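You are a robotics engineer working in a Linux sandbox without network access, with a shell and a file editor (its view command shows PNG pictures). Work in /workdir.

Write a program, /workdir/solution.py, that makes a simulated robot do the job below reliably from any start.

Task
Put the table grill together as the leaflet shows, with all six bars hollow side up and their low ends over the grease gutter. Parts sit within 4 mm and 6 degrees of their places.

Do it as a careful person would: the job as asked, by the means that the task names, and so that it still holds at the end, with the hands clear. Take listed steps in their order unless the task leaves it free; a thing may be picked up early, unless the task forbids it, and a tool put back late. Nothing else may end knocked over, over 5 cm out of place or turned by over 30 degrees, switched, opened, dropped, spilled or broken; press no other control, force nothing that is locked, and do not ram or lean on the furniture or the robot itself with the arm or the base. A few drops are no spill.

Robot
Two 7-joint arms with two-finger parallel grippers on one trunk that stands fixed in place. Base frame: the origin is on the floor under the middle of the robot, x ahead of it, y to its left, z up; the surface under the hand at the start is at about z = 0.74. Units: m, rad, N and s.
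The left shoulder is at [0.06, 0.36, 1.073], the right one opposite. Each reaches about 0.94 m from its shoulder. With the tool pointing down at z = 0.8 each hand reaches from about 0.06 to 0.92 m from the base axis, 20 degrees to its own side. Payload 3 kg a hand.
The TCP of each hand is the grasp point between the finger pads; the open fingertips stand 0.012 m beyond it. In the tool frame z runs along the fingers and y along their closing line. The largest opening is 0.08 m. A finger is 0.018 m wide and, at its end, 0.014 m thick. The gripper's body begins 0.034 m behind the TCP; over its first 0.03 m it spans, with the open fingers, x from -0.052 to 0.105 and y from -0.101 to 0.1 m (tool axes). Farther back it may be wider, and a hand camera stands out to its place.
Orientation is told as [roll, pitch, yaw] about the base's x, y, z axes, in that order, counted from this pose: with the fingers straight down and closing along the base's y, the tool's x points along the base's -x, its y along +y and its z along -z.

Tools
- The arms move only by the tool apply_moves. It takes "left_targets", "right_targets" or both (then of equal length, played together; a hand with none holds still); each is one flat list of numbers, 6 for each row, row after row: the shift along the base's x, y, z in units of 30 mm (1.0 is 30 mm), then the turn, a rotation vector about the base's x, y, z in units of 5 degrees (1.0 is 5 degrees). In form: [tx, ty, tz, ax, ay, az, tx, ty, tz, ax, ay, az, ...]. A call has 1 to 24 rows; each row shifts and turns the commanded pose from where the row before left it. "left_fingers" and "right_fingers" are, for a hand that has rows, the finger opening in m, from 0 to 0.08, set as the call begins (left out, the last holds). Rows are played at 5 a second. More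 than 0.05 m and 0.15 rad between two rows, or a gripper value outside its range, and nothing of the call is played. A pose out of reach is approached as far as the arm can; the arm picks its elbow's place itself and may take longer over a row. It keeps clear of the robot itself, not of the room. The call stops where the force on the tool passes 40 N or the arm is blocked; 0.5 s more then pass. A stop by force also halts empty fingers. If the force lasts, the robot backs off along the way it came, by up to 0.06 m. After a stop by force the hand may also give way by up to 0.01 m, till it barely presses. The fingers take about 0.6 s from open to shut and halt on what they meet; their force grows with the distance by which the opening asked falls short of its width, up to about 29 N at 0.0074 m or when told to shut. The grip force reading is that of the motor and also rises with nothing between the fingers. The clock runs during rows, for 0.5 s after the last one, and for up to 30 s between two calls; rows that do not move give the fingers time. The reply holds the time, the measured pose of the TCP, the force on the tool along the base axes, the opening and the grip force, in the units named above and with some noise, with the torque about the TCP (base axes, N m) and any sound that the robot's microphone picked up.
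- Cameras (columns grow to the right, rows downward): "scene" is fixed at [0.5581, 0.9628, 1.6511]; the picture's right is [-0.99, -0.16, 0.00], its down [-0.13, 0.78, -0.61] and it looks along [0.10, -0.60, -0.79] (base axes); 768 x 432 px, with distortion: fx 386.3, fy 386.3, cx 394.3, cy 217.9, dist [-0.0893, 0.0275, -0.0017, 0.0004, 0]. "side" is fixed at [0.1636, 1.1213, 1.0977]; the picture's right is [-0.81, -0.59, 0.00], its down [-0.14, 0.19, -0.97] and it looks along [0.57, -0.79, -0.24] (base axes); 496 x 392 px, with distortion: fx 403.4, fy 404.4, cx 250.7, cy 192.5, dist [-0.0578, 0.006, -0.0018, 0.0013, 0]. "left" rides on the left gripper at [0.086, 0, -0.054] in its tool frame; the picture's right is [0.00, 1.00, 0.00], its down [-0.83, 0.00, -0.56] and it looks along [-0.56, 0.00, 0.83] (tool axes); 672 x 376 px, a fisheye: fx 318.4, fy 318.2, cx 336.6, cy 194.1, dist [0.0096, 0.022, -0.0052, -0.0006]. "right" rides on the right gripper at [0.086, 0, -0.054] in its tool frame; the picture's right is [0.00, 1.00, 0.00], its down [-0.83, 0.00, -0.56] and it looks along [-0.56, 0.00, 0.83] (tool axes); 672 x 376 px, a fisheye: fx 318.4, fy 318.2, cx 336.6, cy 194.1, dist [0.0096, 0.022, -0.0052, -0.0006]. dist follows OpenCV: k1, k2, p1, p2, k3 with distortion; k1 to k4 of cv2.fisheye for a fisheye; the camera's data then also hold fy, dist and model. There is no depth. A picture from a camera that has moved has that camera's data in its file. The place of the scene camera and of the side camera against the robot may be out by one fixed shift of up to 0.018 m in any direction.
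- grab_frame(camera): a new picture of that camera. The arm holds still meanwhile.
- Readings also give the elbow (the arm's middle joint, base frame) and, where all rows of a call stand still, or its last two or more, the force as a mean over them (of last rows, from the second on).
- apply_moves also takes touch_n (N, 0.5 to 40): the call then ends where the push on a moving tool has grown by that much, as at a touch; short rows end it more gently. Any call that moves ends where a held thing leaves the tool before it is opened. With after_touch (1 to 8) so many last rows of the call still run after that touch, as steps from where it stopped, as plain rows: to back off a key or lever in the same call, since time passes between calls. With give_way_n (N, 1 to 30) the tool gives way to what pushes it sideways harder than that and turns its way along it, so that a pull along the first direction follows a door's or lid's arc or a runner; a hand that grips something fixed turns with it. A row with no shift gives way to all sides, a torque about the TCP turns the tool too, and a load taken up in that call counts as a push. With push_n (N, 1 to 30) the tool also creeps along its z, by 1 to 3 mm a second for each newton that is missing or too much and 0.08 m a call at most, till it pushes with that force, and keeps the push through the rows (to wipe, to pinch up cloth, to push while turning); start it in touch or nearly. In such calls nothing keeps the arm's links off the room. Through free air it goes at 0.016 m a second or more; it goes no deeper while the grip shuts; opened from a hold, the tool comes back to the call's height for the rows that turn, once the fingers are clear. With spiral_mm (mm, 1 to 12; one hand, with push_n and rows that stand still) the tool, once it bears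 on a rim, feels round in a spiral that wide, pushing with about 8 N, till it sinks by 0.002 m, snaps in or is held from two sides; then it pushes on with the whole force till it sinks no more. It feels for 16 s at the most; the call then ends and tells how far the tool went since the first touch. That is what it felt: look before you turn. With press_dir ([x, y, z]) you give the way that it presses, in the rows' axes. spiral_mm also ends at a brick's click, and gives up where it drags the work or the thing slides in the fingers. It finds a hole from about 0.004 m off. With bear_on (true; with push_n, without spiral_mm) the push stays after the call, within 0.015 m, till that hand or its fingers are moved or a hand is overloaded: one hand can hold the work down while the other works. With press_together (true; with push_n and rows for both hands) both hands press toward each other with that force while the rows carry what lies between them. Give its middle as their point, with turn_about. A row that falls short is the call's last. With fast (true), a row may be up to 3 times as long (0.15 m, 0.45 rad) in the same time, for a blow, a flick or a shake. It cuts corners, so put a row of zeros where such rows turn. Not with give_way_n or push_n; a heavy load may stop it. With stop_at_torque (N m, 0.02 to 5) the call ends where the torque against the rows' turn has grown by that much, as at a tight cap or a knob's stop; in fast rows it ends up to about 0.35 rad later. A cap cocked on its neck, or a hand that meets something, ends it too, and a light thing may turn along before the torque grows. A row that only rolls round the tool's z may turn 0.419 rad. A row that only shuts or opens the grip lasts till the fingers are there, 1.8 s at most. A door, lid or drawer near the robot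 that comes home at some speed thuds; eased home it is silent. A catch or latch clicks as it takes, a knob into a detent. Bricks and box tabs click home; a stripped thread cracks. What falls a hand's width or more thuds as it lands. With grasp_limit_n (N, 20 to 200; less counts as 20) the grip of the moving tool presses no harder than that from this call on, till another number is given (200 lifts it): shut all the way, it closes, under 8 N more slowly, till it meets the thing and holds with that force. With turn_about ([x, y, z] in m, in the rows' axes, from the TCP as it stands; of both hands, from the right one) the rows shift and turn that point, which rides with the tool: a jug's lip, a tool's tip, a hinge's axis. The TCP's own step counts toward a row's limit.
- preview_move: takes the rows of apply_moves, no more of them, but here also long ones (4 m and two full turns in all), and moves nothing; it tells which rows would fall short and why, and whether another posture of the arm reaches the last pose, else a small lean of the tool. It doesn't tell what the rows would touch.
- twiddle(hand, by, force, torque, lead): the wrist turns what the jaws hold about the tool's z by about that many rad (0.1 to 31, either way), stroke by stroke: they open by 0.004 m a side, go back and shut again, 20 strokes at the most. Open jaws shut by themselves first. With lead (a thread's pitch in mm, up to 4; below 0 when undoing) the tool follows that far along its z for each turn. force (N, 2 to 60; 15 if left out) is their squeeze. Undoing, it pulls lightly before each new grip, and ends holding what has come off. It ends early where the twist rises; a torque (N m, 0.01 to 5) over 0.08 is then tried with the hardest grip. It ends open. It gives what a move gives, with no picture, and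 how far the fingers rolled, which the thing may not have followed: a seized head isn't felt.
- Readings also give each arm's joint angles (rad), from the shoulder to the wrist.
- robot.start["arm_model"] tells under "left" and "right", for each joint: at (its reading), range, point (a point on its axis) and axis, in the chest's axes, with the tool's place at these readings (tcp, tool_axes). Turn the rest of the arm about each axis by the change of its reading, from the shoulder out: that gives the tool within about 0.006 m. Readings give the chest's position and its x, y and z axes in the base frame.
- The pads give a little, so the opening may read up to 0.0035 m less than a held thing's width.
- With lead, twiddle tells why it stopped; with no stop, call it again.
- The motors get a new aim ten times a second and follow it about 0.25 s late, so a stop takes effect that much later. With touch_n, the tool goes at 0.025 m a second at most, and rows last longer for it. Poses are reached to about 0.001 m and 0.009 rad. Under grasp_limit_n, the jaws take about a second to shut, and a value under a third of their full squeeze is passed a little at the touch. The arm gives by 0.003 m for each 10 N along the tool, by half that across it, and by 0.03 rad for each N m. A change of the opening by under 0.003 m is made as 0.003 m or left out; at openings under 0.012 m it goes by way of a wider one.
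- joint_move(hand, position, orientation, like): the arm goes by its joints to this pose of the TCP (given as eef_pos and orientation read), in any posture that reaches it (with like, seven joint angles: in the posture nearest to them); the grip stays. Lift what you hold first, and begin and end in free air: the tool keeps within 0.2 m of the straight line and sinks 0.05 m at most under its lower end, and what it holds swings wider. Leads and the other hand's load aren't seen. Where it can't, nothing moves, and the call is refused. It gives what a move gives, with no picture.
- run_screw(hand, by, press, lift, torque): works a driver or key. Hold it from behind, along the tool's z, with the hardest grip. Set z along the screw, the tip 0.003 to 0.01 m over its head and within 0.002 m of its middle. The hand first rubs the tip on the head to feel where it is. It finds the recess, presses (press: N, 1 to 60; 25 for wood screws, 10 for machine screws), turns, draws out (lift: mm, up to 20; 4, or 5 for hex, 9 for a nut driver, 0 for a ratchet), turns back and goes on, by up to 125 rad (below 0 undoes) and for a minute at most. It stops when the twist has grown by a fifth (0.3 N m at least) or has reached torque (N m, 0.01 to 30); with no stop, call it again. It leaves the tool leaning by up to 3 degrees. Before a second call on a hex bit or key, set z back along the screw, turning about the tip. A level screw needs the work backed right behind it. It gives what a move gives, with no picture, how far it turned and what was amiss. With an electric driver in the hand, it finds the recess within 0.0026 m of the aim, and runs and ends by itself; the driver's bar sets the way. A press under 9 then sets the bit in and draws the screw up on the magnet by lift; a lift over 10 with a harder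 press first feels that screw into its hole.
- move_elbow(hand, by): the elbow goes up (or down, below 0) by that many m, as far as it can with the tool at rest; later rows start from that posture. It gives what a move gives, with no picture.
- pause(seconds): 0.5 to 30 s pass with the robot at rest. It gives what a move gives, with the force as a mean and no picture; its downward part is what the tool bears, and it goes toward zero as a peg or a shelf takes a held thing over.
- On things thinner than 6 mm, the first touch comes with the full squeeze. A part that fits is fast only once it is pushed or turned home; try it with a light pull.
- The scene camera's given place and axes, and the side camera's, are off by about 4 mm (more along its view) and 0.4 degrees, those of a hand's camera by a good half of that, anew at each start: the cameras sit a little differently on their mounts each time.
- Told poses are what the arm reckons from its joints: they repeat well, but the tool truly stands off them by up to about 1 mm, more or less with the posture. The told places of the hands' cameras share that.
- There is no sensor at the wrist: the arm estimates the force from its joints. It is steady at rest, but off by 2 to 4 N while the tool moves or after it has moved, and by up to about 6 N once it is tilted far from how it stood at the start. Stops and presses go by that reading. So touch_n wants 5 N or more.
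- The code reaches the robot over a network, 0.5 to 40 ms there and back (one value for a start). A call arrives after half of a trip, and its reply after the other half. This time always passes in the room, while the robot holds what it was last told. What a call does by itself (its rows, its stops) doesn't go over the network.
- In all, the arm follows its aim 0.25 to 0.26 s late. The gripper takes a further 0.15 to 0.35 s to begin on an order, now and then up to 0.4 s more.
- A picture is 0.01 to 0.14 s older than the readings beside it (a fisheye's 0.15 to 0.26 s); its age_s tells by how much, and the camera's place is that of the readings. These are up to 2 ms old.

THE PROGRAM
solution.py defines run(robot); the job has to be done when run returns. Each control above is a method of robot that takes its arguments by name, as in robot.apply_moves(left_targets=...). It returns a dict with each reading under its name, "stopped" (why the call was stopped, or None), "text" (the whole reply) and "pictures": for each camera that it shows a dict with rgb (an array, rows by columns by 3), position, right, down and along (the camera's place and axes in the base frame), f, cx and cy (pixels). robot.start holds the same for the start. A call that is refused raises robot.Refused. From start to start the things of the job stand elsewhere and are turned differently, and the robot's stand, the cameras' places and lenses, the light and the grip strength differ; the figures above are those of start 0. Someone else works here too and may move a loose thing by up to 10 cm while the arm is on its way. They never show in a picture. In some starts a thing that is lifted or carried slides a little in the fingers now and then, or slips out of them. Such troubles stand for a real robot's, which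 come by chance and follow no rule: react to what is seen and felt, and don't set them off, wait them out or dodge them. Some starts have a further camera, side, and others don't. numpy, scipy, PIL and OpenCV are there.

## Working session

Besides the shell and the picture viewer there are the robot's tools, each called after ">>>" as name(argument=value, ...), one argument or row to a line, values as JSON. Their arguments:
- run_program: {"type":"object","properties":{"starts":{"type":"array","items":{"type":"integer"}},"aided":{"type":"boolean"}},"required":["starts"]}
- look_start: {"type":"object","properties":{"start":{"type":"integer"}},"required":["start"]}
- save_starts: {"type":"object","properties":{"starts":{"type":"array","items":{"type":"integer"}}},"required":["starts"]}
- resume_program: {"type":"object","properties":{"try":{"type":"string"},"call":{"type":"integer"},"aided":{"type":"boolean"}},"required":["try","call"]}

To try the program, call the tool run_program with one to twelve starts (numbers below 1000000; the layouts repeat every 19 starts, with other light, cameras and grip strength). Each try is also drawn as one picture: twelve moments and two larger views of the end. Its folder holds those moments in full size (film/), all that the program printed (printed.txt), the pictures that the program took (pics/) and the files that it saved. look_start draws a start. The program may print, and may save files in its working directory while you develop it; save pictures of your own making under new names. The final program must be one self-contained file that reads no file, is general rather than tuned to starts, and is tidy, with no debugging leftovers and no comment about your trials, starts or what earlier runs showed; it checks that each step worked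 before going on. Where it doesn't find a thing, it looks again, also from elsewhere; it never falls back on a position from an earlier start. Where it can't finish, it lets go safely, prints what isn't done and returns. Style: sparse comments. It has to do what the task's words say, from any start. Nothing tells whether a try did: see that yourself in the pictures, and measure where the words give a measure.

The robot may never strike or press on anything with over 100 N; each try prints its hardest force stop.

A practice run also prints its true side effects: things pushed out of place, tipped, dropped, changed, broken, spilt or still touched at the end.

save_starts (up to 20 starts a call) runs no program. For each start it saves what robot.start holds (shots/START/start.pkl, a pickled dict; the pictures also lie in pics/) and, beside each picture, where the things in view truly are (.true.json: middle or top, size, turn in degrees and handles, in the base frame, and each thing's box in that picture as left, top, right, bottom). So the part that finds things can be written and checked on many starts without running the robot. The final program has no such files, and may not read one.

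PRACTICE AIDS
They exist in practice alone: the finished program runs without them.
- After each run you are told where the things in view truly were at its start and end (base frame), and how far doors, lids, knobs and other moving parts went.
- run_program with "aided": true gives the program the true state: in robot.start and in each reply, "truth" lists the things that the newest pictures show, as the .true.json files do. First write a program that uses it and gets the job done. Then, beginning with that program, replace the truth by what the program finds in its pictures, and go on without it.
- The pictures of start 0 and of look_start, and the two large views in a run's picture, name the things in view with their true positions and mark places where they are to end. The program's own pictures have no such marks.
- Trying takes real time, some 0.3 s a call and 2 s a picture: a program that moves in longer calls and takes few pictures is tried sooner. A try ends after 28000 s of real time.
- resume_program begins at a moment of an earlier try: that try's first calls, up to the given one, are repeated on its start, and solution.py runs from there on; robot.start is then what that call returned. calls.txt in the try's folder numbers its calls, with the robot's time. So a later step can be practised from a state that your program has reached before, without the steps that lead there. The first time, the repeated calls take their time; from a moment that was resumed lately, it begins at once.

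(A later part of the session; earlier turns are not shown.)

```bash
cd /workdir; cat src/d_vision.py src/e_arm.py
```

```text
class View:
    """A hand camera's picture. The mount is that camera's pose in the tool frame."""

    def __init__(self, picture, tool, opening, mount):
        self.focal = np.array([picture["f"], picture.get("fy", picture["f"])])
        self.centre = np.array([picture["cx"], picture["cy"]])
        self.dist = np.array(picture["dist"], float)
        self.tool, self.opening, self.mount = tool, opening, mount
        self.hand, self.load = hand_shape(opening), []
        self.image = cv2.GaussianBlur(np.asarray(picture["rgb"], np.float32), (0, 0), 0.5)

    @property
    def pose(self):
        return self.tool @ self.mount

    @property
    def eye(self):
        return self.pose[:3, 3]

    def project(self, points):
        c = carry(inv(self.pose), points)
        r = np.maximum(np.hypot(c[..., 0], c[..., 1]), 1e-9)
        angle = np.arctan2(r, c[..., 2])
        a2, k = np.minimum(angle, 1.4) ** 2, self.dist
        bent = angle * (1 + a2 * (k[0] + a2 * (k[1] + a2 * (k[2] + a2 * k[3]))))
        return c[..., :2] * (bent / r)[..., None] * self.focal + self.centre

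    def inside(self, pixels, border=5):
        size = np.array(self.image.shape[1::-1])
        within = ((pixels > border) & (pixels < size - 1 - border)).all(-1)
        return within & (np.linalg.norm((pixels - self.centre) / self.focal, axis=-1) < 1.05)

    def sees(self, points, blockers=()):
        seen = self.inside(self.project(points))
        for shape, pose in [(self.hand, self.tool), *blockers, *self.load]:
            back, margin = inv(pose), 1.5 * MM * (shape is self.hand)
            seen[seen] = ~shape.cuts(carry(back, self.eye), carry(back, points[seen]), far=0.985, margin=margin)
        return seen

    def sample(self, pixels):
        if pixels.size == 0:
            return np.zeros(pixels.shape[:-1] + (3,), np.float32)
        return cv2.remap(self.image, pixels.astype(np.float32), None, cv2.INTER_LINEAR,
                         borderMode=cv2.BORDER_REPLICATE)


class Profiles:
    """A picture's contrast across expected edges. Offsets count in pixels, or in grains where those look larger."""

    STEP = 0.5

    def __init__(self, view, points, tangents, outward, radius, grain=0.0):
        self.points, self.pixels = points, view.project(points)
        slopes = np.stack([view.project(points + 1e-5 * e) - self.pixels for e in np.eye(3)], 2) / 1e-5
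        along = unit(np.einsum("nij,nj->ni", slopes, tangents))
        across = along[:, ::-1] * (1, -1)
        gain = np.einsum("ni,nij->nj", across, slopes)
        sign = np.where((gain * outward).sum(1) < 0, -1, 1)[:, None]
        scale = np.maximum(grain * np.linalg.norm(gain, axis=1, keepdims=True), 1.0)
        self.across, self.gain = across * sign * scale, gain * sign / scale
        self.offsets = np.arange(-radius - 2, radius + 2.1, self.STEP)
        line = self.pixels[:, None] + self.offsets[:, None] * self.across[:, None]
        profile = sum(view.sample(line + d * along[:, None]) for d in (-1.5, 0, 1.5)) / 3
        self.slope = gaussian_filter1d(profile, 1.0, axis=1, order=1, mode="nearest") / self.STEP
        self.strength = np.linalg.norm(self.slope, axis=2)
        level = gaussian_filter1d(np.linalg.norm(profile, axis=2), 3.0, axis=1, mode="nearest")
        self.contrast = self.strength / (level + 40) * view.inside(line, 2)
        self.peak = np.zeros(self.strength.shape, bool)
        self.peak[:, 1:-1] = (self.strength[:, 1:-1] > self.strength[:, :-2]) & (np.diff(self.strength)[:, 1:] <= 0)
        self.weight = np.ones(len(points))

    def expect(self, shade, otherwise):
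        """Plays down edges that do not get brighter (1) or darker (-1) outwards as they should."""
        self.contrast *= np.where(shade[:, None] * self.slope.sum(2) < 0, otherwise, 1.0)

    def motion(self, frame):
        """The edges' shift for each component of a small move of the points, in that frame."""
        gain = self.gain @ frame[:3, :3]
        return np.c_[gain, np.cross(carry(inv(frame), self.points), gain)]

    def nearest(self, radius):
        """Offset and quality (0 to 1) of the best edge near each sample."""
        s = self.strength
        quality = np.clip((self.contrast - 0.015) / 0.06, 0, 1) * (self.peak & (np.abs(self.offsets) <= radius))
        merit = quality * (1 + 2 * np.minimum(self.contrast, 0.3)) * (1 - 0.6 * np.abs(self.offsets) / radius)
        rows, best = np.arange(len(s)), np.clip(merit.argmax(1), 1, s.shape[1] - 2)
        a, b, c = s[rows, best - 1], s[rows, best], s[rows, best + 1]
        fine = np.clip(0.5 * (a - c) / np.minimum(a - 2 * b + c, -1e-6), -0.5, 0.5)
        return self.offsets[best] + fine * self.STEP, quality[rows, best]

    def matches(self):
        found, quality = self.nearest(2.0)
        return np.minimum(2 * quality, 1) * (np.abs(found) < 1.5)


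class Edges(Profiles):
    """The profiles of those edges of a shape that a view shows."""

    GRAIN = 0.6 * MM

    def __init__(self, view, shape, pose, radius, blockers=()):
        eye = carry(inv(pose), view.eye)
        sight = unit(shape.points - eye)
        facing1, facing2 = -(sight * shape.n1).sum(1), -(sight * shape.n2).sum(1)
        contour = np.minimum(facing1, facing2) < 0.03
        lifted = shape.points + 0.3 * MM * (shape.n1 + shape.n2)
        keep = (np.maximum(facing1, facing2) > 0.03) & (np.abs((sight * shape.tangents).sum(1)) < 0.95)
        keep[keep] = view.sees(carry(pose, lifted[keep]), blockers)
        keep[keep] = ~shape.cuts(eye, lifted[keep])
        outward, R = shape.n2 + np.where(contour, 1, -1)[:, None] * shape.n1, pose[:3, :3].T
        super().__init__(view, carry(pose, shape.points[keep]), shape.tangents[keep] @ R, outward[keep] @ R, radius,
                         self.GRAIN)
        self.outline = contour[keep] & ~shape.cuts(eye, lifted[keep], 1.0, 9.0)
        shade = np.where(self.outline, *shape.shades[keep].T)
        self.weight = np.where(self.outline | (shade != 0), 1.0, np.where(contour[keep], 0.5, 0.3))
        self.expect(shade, 0.35)


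def best_move(profiles, motion, spread):
    """The small move, of about that spread, that lays the most expected edges on edges of the pictures."""
    contrast = np.vstack([p.contrast * p.peak for p in profiles])
    merit = 2 * np.clip((contrast - 0.012) / 0.04, 0, 1) * (1 + np.minimum(contrast, 0.3))
    merit *= np.concatenate([p.weight for p in profiles])[:, None]
    merit[:, [0, -1]] = 0
    every = slice(None, None, 1 + len(merit) // 700)
    merit, motion = merit[every].astype(np.float32), (motion[every] / Profiles.STEP).astype(np.float32)
    rows, middle = np.arange(len(merit)), merit.shape[1] // 2
    random = np.random.default_rng(0)
    sweeps = (np.linspace(-4, 4, 81)[:, None, None] * np.eye(6)).reshape(-1, 6)
    seeds = np.zeros((1, 6))
    for scale, blur in ((1.2, 4.0), (0.35, 2.6), (0.15, 1.8), (0.06, 1.6)):
        bell = -0.5 * (np.arange(-10, 11)[None] / blur) ** 2
        table = np.exp(grey_dilation(np.log(merit + 1e-6), structure=bell))
        for moves in (np.repeat(seeds, 2400 // len(seeds), 0) + scale * random.normal(size=(2400, 6)), None):
            moves = np.vstack([seeds, seeds[0] + sweeps if moves is None else moves])
            offsets = (moves * spread).astype(np.float32) @ motion.T
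            columns = np.clip((offsets + middle + 0.5).astype(int), 0, 2 * middle)
            score = table[rows, columns].sum(1) - (moves ** 2).sum(1)
            seeds = moves[np.argsort(-score)[:24]]
    return seeds[0] * spread


def solve(profiles, motion, radius, spread, offset):
    """A robust step towards the nearest edges, held back by the spread round an earlier estimate."""
    found, quality = map(np.concatenate, zip(*[p.nearest(radius) for p in profiles]))
    quality = quality * np.concatenate([p.weight for p in profiles])
    step, prior = np.zeros(6), np.diag(spread ** -2.0)
    for _ in range(4):
        weight = quality / (1 + ((found - motion @ step) / (0.45 * radius)) ** 2) ** 2
        normal = motion.T @ (motion * weight[:, None]) + prior
        step = np.linalg.solve(normal, motion.T @ (weight * found) - prior @ offset)
    return step


def spread(x=0.0, y=0.0, z=0.0, roll=0.0, pitch=0.0, yaw=0.0):
    """How far (mm, degrees) a pose may be off."""
    return np.maximum([x * MM, y * MM, z * MM, roll * DEG, pitch * DEG, yaw * DEG], 1e-5)


class Fit:
    """The pose near a guess at which a shape's edges lie best on those in the views. The support is the share of
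    edges found; the merit adds that share among the edges that fix the shape lengthwise."""

    def __init__(self, shape, guess, views, doubt, blockers=(), reach=16, pivot=np.eye(4)):
        self.pose, self.support, self.merit, self.count = guess, 0.0, 0.0, 0
        for radius in (reach, 3.0, 2.5, 2.0, 2.0):
            edges = [Edges(view, shape, self.pose, radius, blockers) for view in views]
            motion = np.vstack([e.motion(self.pose @ pivot) for e in edges])
            if len(motion) < 12:
                return
            if radius == reach:
                step = best_move(edges, motion, doubt)
            else:
                step = solve(edges, motion, radius, doubt, to_vector(inv(guess @ pivot) @ self.pose @ pivot))
            self.pose = self.pose @ pivot @ from_vector(step) @ inv(pivot)
        weights, matches = np.hstack([(e.weight, e.matches()) for e in edges])
        crossing = weights * np.abs(np.concatenate([unit(e.gain) for e in edges]) @ self.pose[:3, 0])
        self.count, self.support = weights.sum(), weights @ matches / weights.sum()
        self.merit = self.support + (crossing @ matches + 0.5) / (crossing.sum() + 1)


def calibrate(views):
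    """Corrects a hand camera's mount from where the fingertips show. Tells whether they were found."""
    mount, told, error = views[0].mount, views[0].mount.copy(), np.zeros(6)
    doubt = spread(3, 3, 4, 0.15, 0.15, 0.15)
    for radius, share in ((44, 1.0), (12, 0.4), (3.0, None), (2.0, None), (1.5, None)):
        profiles = []
        for view in views:
            points, tangents, outward = fingertip_edges(view.opening)
            axes = view.tool[:3, :3].T
            profiles.append(Profiles(view, carry(view.tool, points), tangents @ axes, outward @ axes, radius))
            profiles[-1].expect(outward.any(1), 0.2)
        motion = -np.vstack([p.motion(view.pose) for p, view in zip(profiles, views)])
        error += best_move(profiles, motion, share * doubt) if share else solve(profiles, motion, radius, doubt, error)
        mount[:] = told @ from_vector(error)
    return np.mean([p.matches() for p in profiles]) > 0.8


class Plan:
    """Maps of edge directions on level planes over the table, in which shapes are searched for."""

    CELL = 0.003
    BINS = 12

    def __init__(self, views, low=(0.40, -0.60), high=(1.10, 0.95)):
        self.views, self.low = views, np.array(low)
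        self.size = ((np.array(high) - low) / self.CELL).astype(int)
        self.maps = {}

    def level(self, z):
        if z not in self.maps:
            x, y = (self.low[i] + (np.arange(2 * self.size[i]) - 0.5) * self.CELL / 2 for i in (0, 1))
            grid = np.stack(np.broadcast_arrays(x[:, None], y[None], z), -1)
            total, seen = np.zeros((self.BINS, *self.size), np.float32), np.zeros(self.size, np.float32)
            for view in self.views:
                pixels = view.project(grid)
                flat = cv2.GaussianBlur(view.sample(pixels), (0, 0), 0.6)
                gx, gy = (cv2.Sobel(flat, cv2.CV_32F, *d) / 8 for d in ((0, 1), (1, 0)))
                xx, yy, xy = (cv2.blur((a * b).sum(2), (2, 2)) for a, b in ((gx, gx), (gy, gy), (gx, gy)))
                contrast = ((xx - yy) ** 2 + 4 * xy ** 2) ** 0.25 / (np.linalg.norm(flat, axis=2) + 40)
                merit, double = np.sqrt(np.clip((contrast - 0.015) / 0.1, 0, 1)), np.arctan2(2 * xy, xx - yy)
                coarse = grid[::8, ::8]
                shown = view.sees(coarse.reshape(-1, 3)).reshape(coarse.shape[:2])
                trust = shown * (view.eye[2] - z) ** 2 / ((coarse - view.eye) ** 2).sum(2) ** 2
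                trust = cv2.resize(cv2.erode(trust.astype(np.float32), None), tuple(self.size[::-1]))
                for k in range(self.BINS):
                    agree = np.clip((np.cos(double - 2 * np.pi * k / self.BINS) - 0.6) / 0.3, 0, 1)
                    total[k] += trust * cv2.dilate(merit * agree, np.ones((4, 4)))[1::2, 1::2]
                seen += trust
            self.maps[z] = np.pad(total / (seen + 0.1), ((0, 0), (70, 70), (70, 70)))
        return self.maps[z]

    def candidates(self, shape, rest, count, allowed):
        """Likely poses of a shape that lies in the rest pose, shifted and turned on the table."""
        points, tangents = carry(rest, shape.points), shape.tangents @ rest[:3, :3].T
        rising = np.maximum(shape.n1 @ rest[2, :3], shape.n2 @ rest[2, :3])
        top = (rising > 0.5) & (np.abs(tangents[:, 2]) < 0.3) & (points[:, 2] > (points[:, 2].max() + TABLE_Z) / 2)
        chosen = np.flatnonzero(top)
        chosen = chosen[np.linspace(0, len(chosen) - 1, min(len(chosen), 110)).astype(int)]
        maps = [self.level(round(float(z) / 0.004) * 0.004) for z in points[chosen, 2]]
        normals = np.arctan2(tangents[chosen, 0], -tangents[chosen, 1])
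        best, best_yaw = np.zeros(self.size, np.float32), np.zeros(self.size, np.float32)
        for yaw in np.arange(0, 2 * np.pi, 3 * DEG):
            cells = np.round(carry(turn(z=yaw), points[chosen])[:, :2] / self.CELL).astype(int) + 70
            bins = np.round((normals + yaw) / np.pi * self.BINS).astype(int) % self.BINS
            score = np.zeros(self.size, np.float32)
            for level, k, (i, j) in zip(maps, bins, cells):
                score += level[k, i:i + self.size[0], j:j + self.size[1]]
            best_yaw[score > best] = yaw
            np.maximum(best, score, out=best)
        poses = []
        peaks = np.argwhere((best == cv2.dilate(best, np.ones((7, 7)))) & (best > 0.25 * len(chosen)))
        for cell in peaks[np.argsort(-best[tuple(peaks.T)])][:300]:
            pose = shift(*(self.low + cell * self.CELL)) @ turn(z=float(best_yaw[tuple(cell)])) @ rest
            if len(poses) < count and allowed(pose):
                poses.append(pose)
        return poses


def table_front(views):
    """The table's front edge as (x at y = 0, slope), from the step in hue between floor and table."""
    x, y = np.arange(0.36, 0.80, 0.002), np.linspace(-0.3, 0.7, 41)
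    slopes = np.linspace(-0.2, 0.2, 41)
    score = np.zeros((len(slopes), len(x)))
    for view, (i, slope) in itertools.product(views, enumerate(slopes)):
        grid = np.stack(np.broadcast_arrays(x[:, None] + slope * y, y, TABLE_Z - 0.035), -1)
        pixels = view.project(grid)
        colour = view.sample(pixels) + 8
        step = gaussian_filter1d(np.log(colour[..., 1] / colour[..., 0]), 2.0, axis=0, order=1)
        score[i] += (np.clip(step, -0.03, 0.03) * view.inside(pixels, 12)).sum(1)
    i, j = np.unravel_index(score.argmax(), score.shape)
    return x[j], slopes[i]


class Trouble(Exception):
    """A step did not work out, and can be tried again."""


class Stuck(Exception):
    """There is no way to go on."""


CAMERA = np.array([0.086, 0, -0.054])
SIGHT = np.array([-np.sin(27 * DEG), 0, np.cos(27 * DEG)])


class Arm:
    SPAN = 0.708
    TWIST = 150 * DEG
    CLEAR_Z = TABLE_Z + 0.18

    def __init__(self, robot, name):
        self.robot, self.name = robot, name
        self.side = 1 if name == "left" else -1
        self.shoulder = np.array(robot.start["chest position"]) + robot.start["arm_model"][name]["point"][1]
        self.home = shift(0.42, self.side * 0.56, 1.06) @ DOWNWARD
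        self.read(robot.start)
        self.aim, self.easy_posture = self.pose, list(self.joints)
        picture = robot.start["pictures"][name]
        axes = Rotation.from_matrix(np.array([picture["right"], picture["down"], picture["along"]]).T)
        self.mount = inv(self.pose) @ from_vector(np.r_[picture["position"], axes.as_rotvec()])

    def read(self, reply):
        self.pose = shift(*reply[self.name + "_eef_pos"])
        self.pose[:3, :3] = Rotation.from_euler("xyz", reply[self.name + "_orientation"]).as_matrix() @ DOWNWARD[:3, :3]
        self.opening = reply[self.name + "_gripper_width"]
        self.joints = reply[self.name + "_joint angles"]

    def look(self):
        return View(self.robot.grab_frame(camera=self.name)["pictures"][self.name], self.pose, self.opening, self.mount)

    def slack(self, poses):
        """How much nearer than the arm's full stretch these tool poses are."""
        axis = poses[..., :3, 2]
        back = self.shoulder - poses[..., :3, 3] + 0.2069 * axis
        along = (back * axis).sum(-1)
        aside = np.linalg.norm(back - along[..., None] * axis, axis=-1)
        return self.SPAN - np.hypot(along, aside - 0.088)

    def heading(self, poses):
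        """The tool's yaw, unwound to the wrist's range, and its distance from that range's middle."""
        out = poses[..., :2, 3] - self.shoulder[:2]
        middle = np.arctan2(out[..., 1], out[..., 0]) - self.side * 45 * DEG
        twist = wrap(np.arctan2(-poses[..., 1, 0] - poses[..., 0, 1], poses[..., 1, 1] - poses[..., 0, 0]) - middle)
        return middle + twist, np.abs(twist)

    def reaches(self, pose, stretch=0.0):
        return self.slack(pose) > -stretch and self.heading(pose)[1] < self.TWIST + 20 * stretch

    def drawn_in(self, pose):
        """The pose, moved towards the shoulder as far as it takes to reach it."""
        inward = unit(self.shoulder[:2] - pose[:2, 3])
        while self.slack(pose) < -0.004:
            pose = shift(*0.004 * inward) @ pose
        return pose

    def between(self, a, b, step):
        ends = []
        for pose in (a, b):
            yaw = self.heading(pose)[0]
            ends.append(np.r_[pose[:3, 3], yaw, to_vector(turn(z=-yaw) @ pose @ DOWNWARD)[3:]])
        change = ends[1] - ends[0]
        count = int(max(np.linalg.norm(change[:3]) / step, np.linalg.norm(change[3:]) / min(3 * step, 0.12))) + 1
        return [shift(*v[:3]) @ turn(z=v[3]) @ turn(*v[4:]) @ DOWNWARD for v in np.linspace(*ends, count + 1)[1:]]

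    def play(self, poses, opening=None, touch=None):
        """Runs through the poses and comes to rest. Tells whether nothing stopped the arm."""
        rows, last = [], self.aim
        for pose in poses:
            move, spin = pose[:3, 3] - last[:3, 3], to_vector(pose @ inv(last))[3:]
            count = int(max(np.linalg.norm(move) / 0.048, np.linalg.norm(spin) / 0.14)) + 1
            rows += [np.r_[move / 0.03, spin / (5 * DEG)] / count] * count
            last = pose
        rows += [np.zeros(6)] * 2
        options = {} if touch is None else {"touch_n": touch}
        if opening is not None:
            options[self.name + "_fingers"] = float(opening)
        for i in range(0, len(rows), 24):
            reply = self.robot.apply_moves(**{self.name + "_targets": np.ravel(rows[i:i + 24]).tolist()}, **options)
            self.read(reply)
            if reply["stopped"]:
                self.aim = self.pose
                return False
        miss = to_vector(inv(last) @ self.pose)
        self.aim = last @ from_vector(miss * (0.3 if np.abs(miss[:3]).max() < 3 * MM else 1.0))
        return True

    def slide(self, pose, opening=None, touch=None, step=0.01):
        return self.play(self.between(self.aim, pose, step), opening, touch)

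    def follow(self, corners, step):
        return self.play(sum((self.between(a, b, step) for a, b in zip([self.aim] + corners, corners)), []))

    def fingers(self, opening):
        self.play([self.aim] * 2, opening)

    def travel(self, pose, opening=None):
        """Goes to a pose by way of the free air over the table's things."""
        corners = [self.aim] + [shift(z=max(self.CLEAR_Z - T[2, 3], 0)) @ T for T in (self.aim, pose)]
        path = self.between(*corners[:2], 0.02) + self.between(*corners[1:], 0.04)
        if not self.play([self.drawn_in(T) for T in path], opening):
            raise Trouble(f"the {self.name} arm was stopped on its way")
        if pose[2, 3] < self.CLEAR_Z and not self.feel_to(pose):
            raise Trouble(f"the {self.name} hand met something")

    def unwind(self):
        """Goes back to an easy posture if the upper arm has turned far round."""
        if max(abs(self.joints[0]), abs(self.joints[2])) > 1.8:
            self.travel(self.home)
            self.read(self.robot.joint_move(hand=self.name, position=self.home[:3, 3].tolist(),
                                            orientation=[0.0, 0.0, 0.0], like=self.easy_posture))
            self.aim = self.pose

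    def feel_to(self, pose, within=2 * MM):
        """A guarded straight move. One stop may be noise in the force reading, so it tries twice."""
        return any(self.slide(pose, touch=7.0) or np.linalg.norm((self.pose - pose)[:3, 3]) < within for _ in range(2))

    def overlook(self, point, tool, opening=None, distance=0.28):
        """Takes a picture of a point from above, with about the yaw of a given tool pose."""
        for tilt in (15, 5, -5, -15):
            pose = turn(z=self.heading(tool)[0]) @ turn(y=tilt * DEG) @ DOWNWARD
            pose = shift(*point - carry(pose, CAMERA + distance * SIGHT)) @ pose
            pose[2, 3] = max(pose[2, 3], self.CLEAR_Z)
            if self.slack(pose) > -0.02:
                break
        self.travel(pose, opening)
        return self.look()
```

```bash
cd /workdir; cat src/f_scene.py src/g_plan.py
```

```text
def hand_cloud(opening, slim=False):
    """Points on the hand's underside, in the tool frame. Slim fingers stand for ones that go into a narrow gap."""
    def patch(xs, ys, z):
        return [(x, y, z) for x in xs for y in ys]

    gap = opening / 2 / MM
    points = []
    for z, across in ((12, [7] if slim else [1, 7, 13]), (-12, [12 if slim else 19]), (-22, [18 if slim else 24])):
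        points += patch((-8, 0, 8), [side * (gap + y) for y in across for side in (-1, 1)], z)
    points += patch(np.linspace(-24, 24, 7), np.linspace(-100, 100, 27), -34)
    points += patch((-32, 32), np.linspace(-104, 104, 14), -42) + patch((-24, 0, 24), (-106, 106), -44)
    points += patch((-54,), np.linspace(-30, 30, 9), -50)
    points += patch(np.linspace(70, 110, 6), np.linspace(-20, 20, 6), -42)
    return np.array(points) * MM


class Relief:
    """The height of a set of shapes over the ground plane of their frame."""

    CELL = 0.002

    def __init__(self, items, ground=0.0):
        points = np.vstack([carry(pose, shape.cloud) for shape, pose in items])
        self.low = points[:, :2].min(0) - 4 * self.CELL
        cells = np.round((points[:, :2] - self.low) / self.CELL).astype(int)
        heights = np.full(cells.max(0) + 5, ground, np.float32)
        np.maximum.at(heights, tuple(cells.T), points[:, 2])
        self.heights = cv2.dilate(heights, np.ones((3, 3)))

    def depths(self, poses, cloud):
        points, last = carry(poses, cloud), np.array(self.heights.shape) - 1
        cells = np.clip(((points[..., :2] - self.low) / self.CELL + 0.5).astype(int), 0, last)
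        return self.heights[cells[..., 0], cells[..., 1]] - points[..., 2]

    def overlap(self, poses, cloud):
        """How far the cloud would have to rise from each pose to come clear."""
        return self.depths(poses, cloud).max(-1)


TIPS = DOWNWARD @ shift(z=-0.012)


class Kind:
    """A sort of part: the ways to hold it, and its places in the brazier's frame."""

    def __init__(self, name, shape, places, play, walls, lever, tip, gap, width, drop, hover, ends=()):
        self.name, self.shape, self.places, self.play = name, shape, places, play
        self.gap, self.width, self.drop, self.hover = gap * MM, width * MM, drop * MM, hover * MM
        self.hand, self.slim_hand = hand_cloud(self.gap), hand_cloud(self.gap, slim=True)
        half, self.top = shape.points.max(0)[[0, 2]]
        self.rim = box_cloud((shape.points.max(0) + 3 * MM) * (1, 1, 0), 0.006) + self.top * UP
        own = Relief([(shape, np.eye(4))], -1.0)
        options = [(shift(x * MM, 0, tip * MM) @ turn(z=90 * DEG) @ TIPS, 3.0) for x in ends]
        for x, y, tilt in itertools.product(np.arange(-0.084, 0.085, 0.012), walls, range(-30, 31, 10)):
            grip = shift(x, y * MM, (tip + 0.1 * abs(tilt)) * MM) @ turn(y=tilt * DEG) @ TIPS
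            if abs(x) < lever * MM and own.overlap(grip, self.hand[self.hand[:, 2] < -0.03]) < -3 * MM:
                end_unseen = half + x > 0.078
                options.append((grip, (1.25 * x / lever / MM) ** 2 + (tilt / 25) ** 2 + 1.0 * end_unseen))
        self.grips, self.costs = map(np.array, zip(*options))


PAN_KIND = Kind("coal pan", PAN, [PAN_PLACE], spread(4, 4, 0.3, 0, 0, 2), (-53.5, 53.5),
                lever=62, tip=13, gap=12, width=2.9, drop=5, hover=50)
RAIL_KIND = Kind("rail", RAIL, RAIL_PLACES, spread(3, 0.7, 0.3, 0.5, 0, 0.3), (0,),
                 lever=38, tip=18, gap=18, width=6, drop=2, hover=42)
GUTTER_KIND = Kind("gutter", GUTTER, [GUTTER_PLACE], spread(4, 1.5, 0.3, 0, 0, 0.7), (-12.5, 12.5),
                   lever=86, tip=7, gap=11, width=2.9, drop=4, hover=25, ends=(-108.5, 108.5))
BAR_KIND = Kind("bar", BAR, BAR_PLACES, spread(4, 0.3, 0.3, 0, 0, 0.1), (0,),
                lever=74, tip=7.5, gap=27, width=23.5, drop=15, hover=25)
KINDS = [PAN_KIND, RAIL_KIND, GUTTER_KIND, BAR_KIND]
HALF_TURNS = np.array([np.eye(4), turn(z=np.pi)])
ROUGHLY = spread(4, 4, 0.7, 0, 0, 1.5)


def facing(goal, pose):
    """The goal, turned round if that brings it nearer to the pose. Each part looks the same both ways."""
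    return goal @ HALF_TURNS[int(goal[:3, 0] @ pose[:3, 0] < 0)]


def close(pose, goal, mm, degrees):
    miss = to_vector(inv(facing(goal, pose)) @ pose)
    return np.linalg.norm(miss[:3]) < mm * MM and np.linalg.norm(miss[3:]) < degrees * DEG


def either_way(shape, guess, views, doubt, blockers):
    return max((Fit(shape, guess @ half, views, doubt, blockers) for half in HALF_TURNS), key=lambda fit: fit.merit)


class Thing:
    """Something that lies on the table, or in its seat on a carrier: a stand, the brazier or a hand."""

    def __init__(self, name, shape, kind=None, seat=None, carrier=None):
        self.name, self.shape, self.kind, self.seat, self.carrier = name, shape, kind, seat, carrier
        self.place, self.lost, self.askew, self.corrections, self.failed_grips = None, seat is None, False, 0, []

    @property
    def pose(self):
        return self.seat if self.carrier is None else self.carrier.pose @ self.seat

    @property
    def held(self):
        return isinstance(self.carrier, Arm)

    def sits(self, mm, degrees):
        return self.place is not None and close(self.seat, self.kind.places[self.place], mm, degrees)

    def put(self, pose, carrier=None):
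        self.seat, self.carrier = pose if carrier is None else inv(carrier.pose) @ pose, carrier


class Berth:
    """Where a part is to go: a seat on the table or on a carrier, which may be one of its kind's places."""

    def __init__(self, seat, carrier=None, place=None):
        self.seat, self.carrier, self.place = seat, carrier, place

    pose = Thing.pose


class Scene:
    """What is known of the things on the table."""

    def __init__(self):
        self.front = None
        self.brazier = Thing("brazier", BRAZIER)
        self.stands = [Thing("bar stand", BAR_STAND), Thing("rail stand", RAIL_STAND)]
        self.parts = [Thing("coal pan", PAN, PAN_KIND)]
        self.parts += [Thing("rail", RAIL, RAIL_KIND, seat, self.stands[1]) for seat in RAIL_SEATS]
        self.parts += [Thing("gutter", GUTTER, GUTTER_KIND)]
        self.parts += [Thing("bar", BAR, BAR_KIND, seat, self.stands[0]) for seat in BAR_SEATS]
        self.things = [self.brazier] + self.stands + self.parts
        self.berths = {kind: [Berth(part.seat, part.carrier) for part in self.todo(kind) if part.carrier]
                       + [Berth(seat, self.brazier, i) for i, seat in enumerate(kind.places)] for kind in KINDS}

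    def todo(self, kind=None):
        return [part for part in self.parts if part.place is None and kind in (None, part.kind)]

    def held(self):
        return [part for part in self.parts if part.held]

    def astray(self):
        """The placed parts that are off and can still be got at."""
        placed = [part for part in self.parts if part.place is not None]
        return [part for part in placed if part.kind is placed[-1].kind and part.corrections < 5
                and not part.sits(2.0 + 0.4 * part.corrections, 3)]

    def free_places(self, kind):
        return sorted(set(range(len(kind.places))) - {part.place for part in self.parts if part.kind is kind})

    def riders(self, carrier):
        return [part for part in self.parts if part.carrier is carrier and not part.lost]

    def whole(self, thing, without=()):
        """The shape of a thing with what it carries."""
        riders = [(part.shape, part.seat) for part in self.riders(thing) if part not in without]
        return joined([(thing.shape, np.eye(4))] + riders)

    def blockers(self, *seen):
        """Shapes and poses of what is known to stand round the things that are looked at."""
        return [(thing.shape, thing.pose) for thing in self.things if not thing.held
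                and not any(other and (other.lost or other in seen) for other in (thing, thing.carrier))]

    def neighbours(self, part):
        return sum(np.linalg.norm((other.pose - part.pose)[:3, 3]) < 0.045 for other in self.parts) - 1

    def loose(self):
        """The things that stay behind when the brazier is moved."""
        return self.stands + [part for part in self.parts if part.carrier in [None] + self.stands]

    def relief(self, things):
        return Relief([(thing.shape, thing.pose) for thing in things], TABLE_Z)

    def inside_edge(self, points):
        return (points[..., 0] - self.front[0] - self.front[1] * points[..., 1]).min(-1)

    def search(self, thing, plan):
        """Where the pictures seem to show a lost thing, the best guess first."""
        shape, others = self.whole(thing), self.blockers(thing)
        taken = others and Relief(others, TABLE_Z)

        def free(pose):
            points = carry(pose, shape.points)
            inside = self.inside_edge(points[:, None])
            return -0.12 < inside.min() and inside.max() < 0.52 and not (
                taken and np.mean(taken.depths(pose, shape.points) > 0.006) > 0.15)

        berths = [Berth(pose) for pose in plan.candidates(shape, shift(z=TABLE_Z), 10, free)]
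        berths += [berth for berth in self.berths.get(thing.kind, [])
                   if not any(other is thing.shape and close(pose, berth.pose, 15, 180) for other, pose in others)]
        found = []
        for berth in berths:
            points = carry(berth.pose, shape.points[::5])
            shown = {view: view.sees(points, others).mean() for view in plan.views}
            view = max(shown, key=lambda view: shown[view] - np.linalg.norm(view.eye - berth.pose[:3, 3]))
            if shown[view] > max(0.3, 0 if berth.carrier else 0.7 * view.sees(points).mean()):
                fit = either_way(shape, berth.pose, [view], ROUGHLY, others)
                found.append((fit.merit, berth if berth.carrier else Berth(fit.pose)))
        return [berth for merit, berth in sorted(found, key=lambda item: -item[0]) if merit > 0.9]
def outline(x, y, z, centre=(0, 0)):
    return box_cloud(np.array([x, y, 0]) * MM, 0.012) + np.array([*centre, z]) * MM


FOOTPRINT = np.vstack([outline(124, 89, 5), outline(160, 51, 46), outline(115, 20, 48, (0, -105))])
FEET = outline(106, 70, 0)
GUTTER_ROOM = outline(128, 32, 5)
PINCHES = [shift(x * MM, y * MM, z * MM) @ turn(z=yaw * DEG) @ turn(x=lean * DEG) @ DOWNWARD for lean in (0, -14, 14)
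           for x, y, z, yaw in [(0, -81, 57, 0), (-35, -81, 57, 0), (35, -81, 57, 0), (0, 81, 72, 0),
                                (-116, 0, 90, 90), (116, 0, 90, 90)]]


@functools.lru_cache(None)
def built_up(kind, without=None):
    """The brazier's relief with the parts up to this kind in their places."""
    return Relief([(BRAZIER, np.eye(4))] + [(k.shape, place) for k in KINDS[:KINDS.index(kind) + 1]
                                            for i, place in enumerate(k.places) if (k, i) != (kind, without)])


@functools.lru_cache(None)
def placings(kind, place):
    """Tool poses for a place, in the brazier's frame, and the cost of having to let go above it."""
    tools = kind.places[place] @ HALF_TURNS[:, None] @ kind.grips
    rise = built_up(kind, place).overlap(tools, kind.hand)
    return tools, np.where(rise < kind.drop, np.clip(rise + 2 * MM, 0, None) * 100, np.inf)


def strain(arm, tools):
    """A cost that grows near the arm's limits and is infinite beyond them."""
    slack, twist = arm.slack(tools), arm.heading(tools)[1]
    cost = np.clip(1 - slack / 0.02, 0, 1) ** 2 + 0.2 * (twist / arm.TWIST) ** 2
    return np.where((slack > 0) & (twist < arm.TWIST), cost, np.inf)


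class Planner:
    """Chooses arms and grips, and where the brazier has to stand for them."""

    BLOCKED = 100.0
    DRAG = 3.0
    CLEARING = 4.0
    OVERHUNG = 6.0

    def __init__(self, scene, arms):
        self.scene, self.arms = scene, arms
        self.gutter = next((part for part in scene.todo(GUTTER_KIND) if part.carrier is None), None)
        self.reliefs = {}

    def around(self, part):
        if part not in self.reliefs:
            later = KINDS[KINDS.index(part.kind):] + [None]
            self.reliefs[part] = self.scene.relief([t for t in self.scene.loose() if t is not part and t.kind in later])
        return self.reliefs[part]

    def pick_costs(self, kind, pose, around, brazier):
        """Costs by arm, half turn and grip."""
        tools = pose @ HALF_TURNS[:, None] @ kind.grips
        costs = np.array([strain(arm, tools) for arm in self.arms])
        near = np.isfinite(costs).any(0)
        overlap = np.zeros(near.shape)
        overlap[near] = np.maximum(around.overlap(tools[near], kind.slim_hand),
                                   built_up(kind, 0).overlap(inv(brazier) @ tools[near], kind.slim_hand))
        overhung = built_up(kind, 0).overlap(inv(brazier) @ pose, kind.rim) > 0
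        return np.where(overlap < -1 * MM, costs + self.OVERHUNG * overhung, np.inf)

    def way_out(self, part):
        """The shortest level shift that takes a part out from under whatever overhangs it."""
        around = self.scene.relief([thing for thing in self.scene.things if thing is not part])
        shifts = np.array([shift(far * np.cos(way), far * np.sin(way))
                           for far in np.arange(0, 0.08, 0.01) for way in np.arange(16) * np.pi / 8])
        return shifts[np.argmax(around.overlap(shifts @ part.pose, part.kind.rim) < 0.01)]

    def shunned(self, part, grips):
        """Costs by arm, half turn and grip for being like a grip that has failed on the part."""
        costs = np.zeros((2, 2, len(grips)))
        for arm, failed in part.failed_grips:
            apart = (HALF_TURNS[:, None] @ grips - failed)[..., :3, :] * (1, 1, 1, 25)
            costs[self.arms.index(arm)] += 2 * np.exp(-(apart ** 2).sum((2, 3)))
        return costs

    def place_costs(self, kind, place, brazier):
        tools, costs = placings(kind, place)
        return np.array([strain(arm, brazier @ tools) + costs + kind.costs for arm in self.arms])

    def pairing(self, kind, brazier):
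        """Pairs the parts of a kind with its free places: a list of (cost, part, place)."""
        parts, places = self.scene.todo(kind), self.scene.free_places(kind)
        picks = [self.pick_costs(kind, part.pose, self.around(part), brazier).min(1) for part in parts]
        puts = [self.place_costs(kind, place, brazier).min(1) for place in places]
        table = np.reshape([min((a + b).min(), self.BLOCKED) for a in picks for b in puts], (len(parts), len(places)))
        return [(table[i, j], parts[i], places[j]) for i, j in zip(*linear_sum_assignment(table))]

    def drag(self, goal):
        """The best (cost, arm, grip) for sliding the brazier to the goal."""
        brazier = self.scene.brazier.pose
        way = unit(inv(brazier)[:2, :2] @ (goal - brazier)[:2, 3])
        options = [(np.inf, None, None)]
        for arm, grip in itertools.product(self.arms, self.pinches):
            lever = abs(grip[0, 3] * way[1] - grip[1, 3] * way[0])
            cost = strain(arm, np.array([brazier, goal]) @ grip).max() + (lever / 0.07) ** 2 + 50 * (1 + grip[2, 2])
            options.append((cost, arm, grip))
        return min(options, key=lambda option: option[0])

    def pinches(self):
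        scene = self.scene
        riders = scene.riders(scene.brazier)
        grips = PINCHES + [part.seat @ shift(x, 0, 0.032) @ DOWNWARD for part in riders
                           if part.kind is RAIL_KIND and part.place is not None for x in np.arange(-0.09, 0.1, 0.018)]
        grips = np.array([grip @ half for grip in grips for half in HALF_TURNS])
        relief = scene.relief(scene.loose() + [scene.brazier] + riders)
        return grips[relief.overlap(scene.brazier.pose @ grips, hand_cloud(0.016, slim=True)) < 0]

    def sweep(self, goal):
        start = self.scene.brazier.pose
        return np.linspace(start, goal, int(np.linalg.norm(goal - start) / 0.01) + 2)[1:]

    def judge(self, goal, in_the_way):
        """The cost of the rest of the job with the brazier at the goal, and whether the gutter must be set aside."""
        total, clear = 0.0, False
        for rank, kind in enumerate(KINDS):
            costs = [cost for cost, _, _ in self.pairing(kind, goal)]
            if kind is GUTTER_KIND and self.gutter:
                if goal is not self.scene.brazier.pose:
                    overshot = shift(*0.012 * unit((self.gutter.pose - goal)[:2, 3])) @ goal
                    costs = [max(costs[0], self.pairing(kind, overshot)[0][0])]
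                aside = min(self.place_costs(kind, 0, goal).min(), self.BLOCKED) + self.CLEARING
                clear = in_the_way or aside < costs[0]
                costs = [aside] if clear else costs
            total += sum(cost * (1 if cost < self.BLOCKED else 7 ** (3 - rank)) for cost in costs)
        return total, clear

    def stations(self):
        """Places for the brazier, the best first: (cost, pose, whether the gutter must be set aside)."""
        scene, here = self.scene, self.scene.brazier.pose
        fixed = scene.relief([thing for thing in scene.loose() if thing is not self.gutter])
        gutter = self.gutter and scene.relief([self.gutter])
        cost, clear = self.judge(here, False)
        found = [(cost, here, clear)]
        for dx, dy in itertools.product(np.arange(-0.28, 0.09, 0.02), np.arange(-0.16, 0.17, 0.02)):
            goal, length = shift(dx, dy) @ here, np.hypot(dx, dy)
            if length < 0.03 or not 0.03 < scene.inside_edge(carry(goal, FEET)) < 0.2:
                continue
            if fixed.overlap(self.sweep(goal), FOOTPRINT).max() > 0:
                continue
            effort = self.DRAG + 5 * length + self.drag(goal)[0]
            if effort < cost:
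                rest, clear = self.judge(goal, gutter and gutter.overlap(self.sweep(goal), FOOTPRINT).max() > 0)
                found.append((effort + rest, goal, clear))
        return sorted(found, key=lambda station: station[0])

    def transfer(self, part, pick_costs, place_costs):
        """The best (cost, arm, grip in the part's frame, half turn at the place)."""
        total = pick_costs[:, :, None] + place_costs[:, None]
        arm, before, after, grip = np.unravel_index(total.argmin(), total.shape)
        return total.min(), self.arms[arm], HALF_TURNS[before] @ part.kind.grips[grip], HALF_TURNS[before ^ after]

    def next_step(self):
        """The next arm, part, grip and berth, or None if no part can be done from here."""
        scene, brazier = self.scene, self.scene.brazier.pose
        kind = scene.todo()[0].kind
        pairs = [pair for pair in self.pairing(kind, brazier) if pair[0] < self.BLOCKED]
        if not pairs:
            return None
        _, part, place = min(pairs, key=lambda pair: (scene.neighbours(pair[1]), pair[0]))
        picks = self.pick_costs(kind, part.pose, self.around(part), brazier) + self.shunned(part, kind.grips)
        _, arm, grip, half = self.transfer(part, picks, self.place_costs(kind, place, brazier))
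        return arm, part, grip, Berth(kind.places[place] @ half, scene.brazier, place)

    def destination(self, arm, part, goal):
        """The goal for a held part if the arm reaches it, else another free place, if there is one."""
        scene, kind = self.scene, part.kind
        others = [Berth(kind.places[place] @ half, scene.brazier, place)
                  for place in scene.free_places(kind) for half in HALF_TURNS if kind is scene.todo()[0].kind]
        around = scene.relief([thing for thing in scene.things if thing is not part])
        for berth in [] if part.askew else [goal] + others:
            tool = berth.pose @ inv(part.seat)
            if arm.reaches(tool, 5 * MM) and around.overlap(tool, kind.slim_hand) < kind.drop + 3 * MM:
                return berth
        return None

    def touch(self, bar):
        """An arm, and a tool pose in the bar's frame with the fingertips on its edges."""
        options = []
        for x, tilt, half in itertools.product(np.linspace(-0.04, 0.04, 5), range(-30, 31, 10), HALF_TURNS):
            touch = half @ shift(x, 0, BAR_KIND.top) @ turn(y=tilt * DEG) @ TIPS @ shift(np.sign(tilt) * 0.009)
            awkward = (x / 0.04) ** 2 + (tilt / 15) ** 2
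            options += [(strain(arm, bar.pose @ touch) + awkward, arm, touch) for arm in self.arms]
        return min(options, key=lambda option: option[0])[1:]

    def regrip(self, tray, goal):
        """An arm, a shallow grip on a tray that is near its goal, and the tool's pose to come down at."""
        scene, kind = self.scene, tray.kind
        grips = shift(z=kind.top - 0.008 - carry(kind.grips, np.array([[0, 0, 0.012]]))[..., 2].min()) @ kind.grips
        both = HALF_TURNS[:, None] @ grips
        starts, ends = tray.pose @ both, goal @ both
        aside = ((ends - starts)[..., :3, 3] * starts[..., :3, 1]).sum(-1, keepdims=True)
        starts[..., :3, 3] += np.clip(aside, -3 * MM, 3 * MM) * starts[..., :3, 1]
        around = scene.relief([thing for thing in scene.things if thing is not tray])
        overlap = np.maximum(around.overlap(starts, kind.hand), around.overlap(ends, kind.hand))
        costs = np.array([strain(arm, starts) for arm in self.arms]) + self.shunned(tray, grips)
        costs += kind.costs + 500 * np.clip(overlap + 4 * MM, 0, None)
        arm, half, grip = np.unravel_index(costs.argmin(), costs.shape)
        return self.arms[arm], both[half, grip], starts[half, grip]

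    def set_aside(self, goal):
        """Arm, grip and a free spot for the gutter, from which it can be hung once the brazier is at the goal."""
        scene, gutter, here = self.scene, self.gutter, self.scene.brazier.pose
        others = [(thing.shape, thing.pose) for thing in scene.loose() if thing is not gutter]
        around = Relief(others, TABLE_Z)
        taken = Relief(others + [(BRAZIER, pose) for pose in (here, (here + goal) / 2, goal)], TABLE_Z)
        picks = self.pick_costs(GUTTER_KIND, gutter.pose, around, here)
        hangs = self.place_costs(GUTTER_KIND, 0, goal)
        span = [thing.pose[1, 3] for thing in scene.things]
        options = [(np.inf, None)]
        for x, y, yaw in itertools.product(scene.front[0] + np.arange(0.045, 0.26, 0.03),
                                           np.arange(min(span), max(span), 0.03), (0, 45, 90, 135)):
            spot = shift(x, y, TABLE_Z) @ turn(z=yaw * DEG)
            if scene.inside_edge(carry(spot, GUTTER.points)) < 0.03 or taken.overlap(spot, GUTTER_ROOM) > 0:
                continue
            puts = self.pick_costs(GUTTER_KIND, spot, around, here) + GUTTER_KIND.costs
            cost, arm, grip, half = self.transfer(gutter, picks, puts)
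            overshot = shift(*0.02 * unit((spot - goal)[:2, 3])) @ goal
            cost += self.transfer(gutter, self.pick_costs(GUTTER_KIND, spot, around, overshot), hangs)[0]
            options.append((cost + 2 * np.linalg.norm((spot - gutter.pose)[:2, 3]), (arm, grip, spot @ half)))
        return min(options, key=lambda option: option[0])[1]
```

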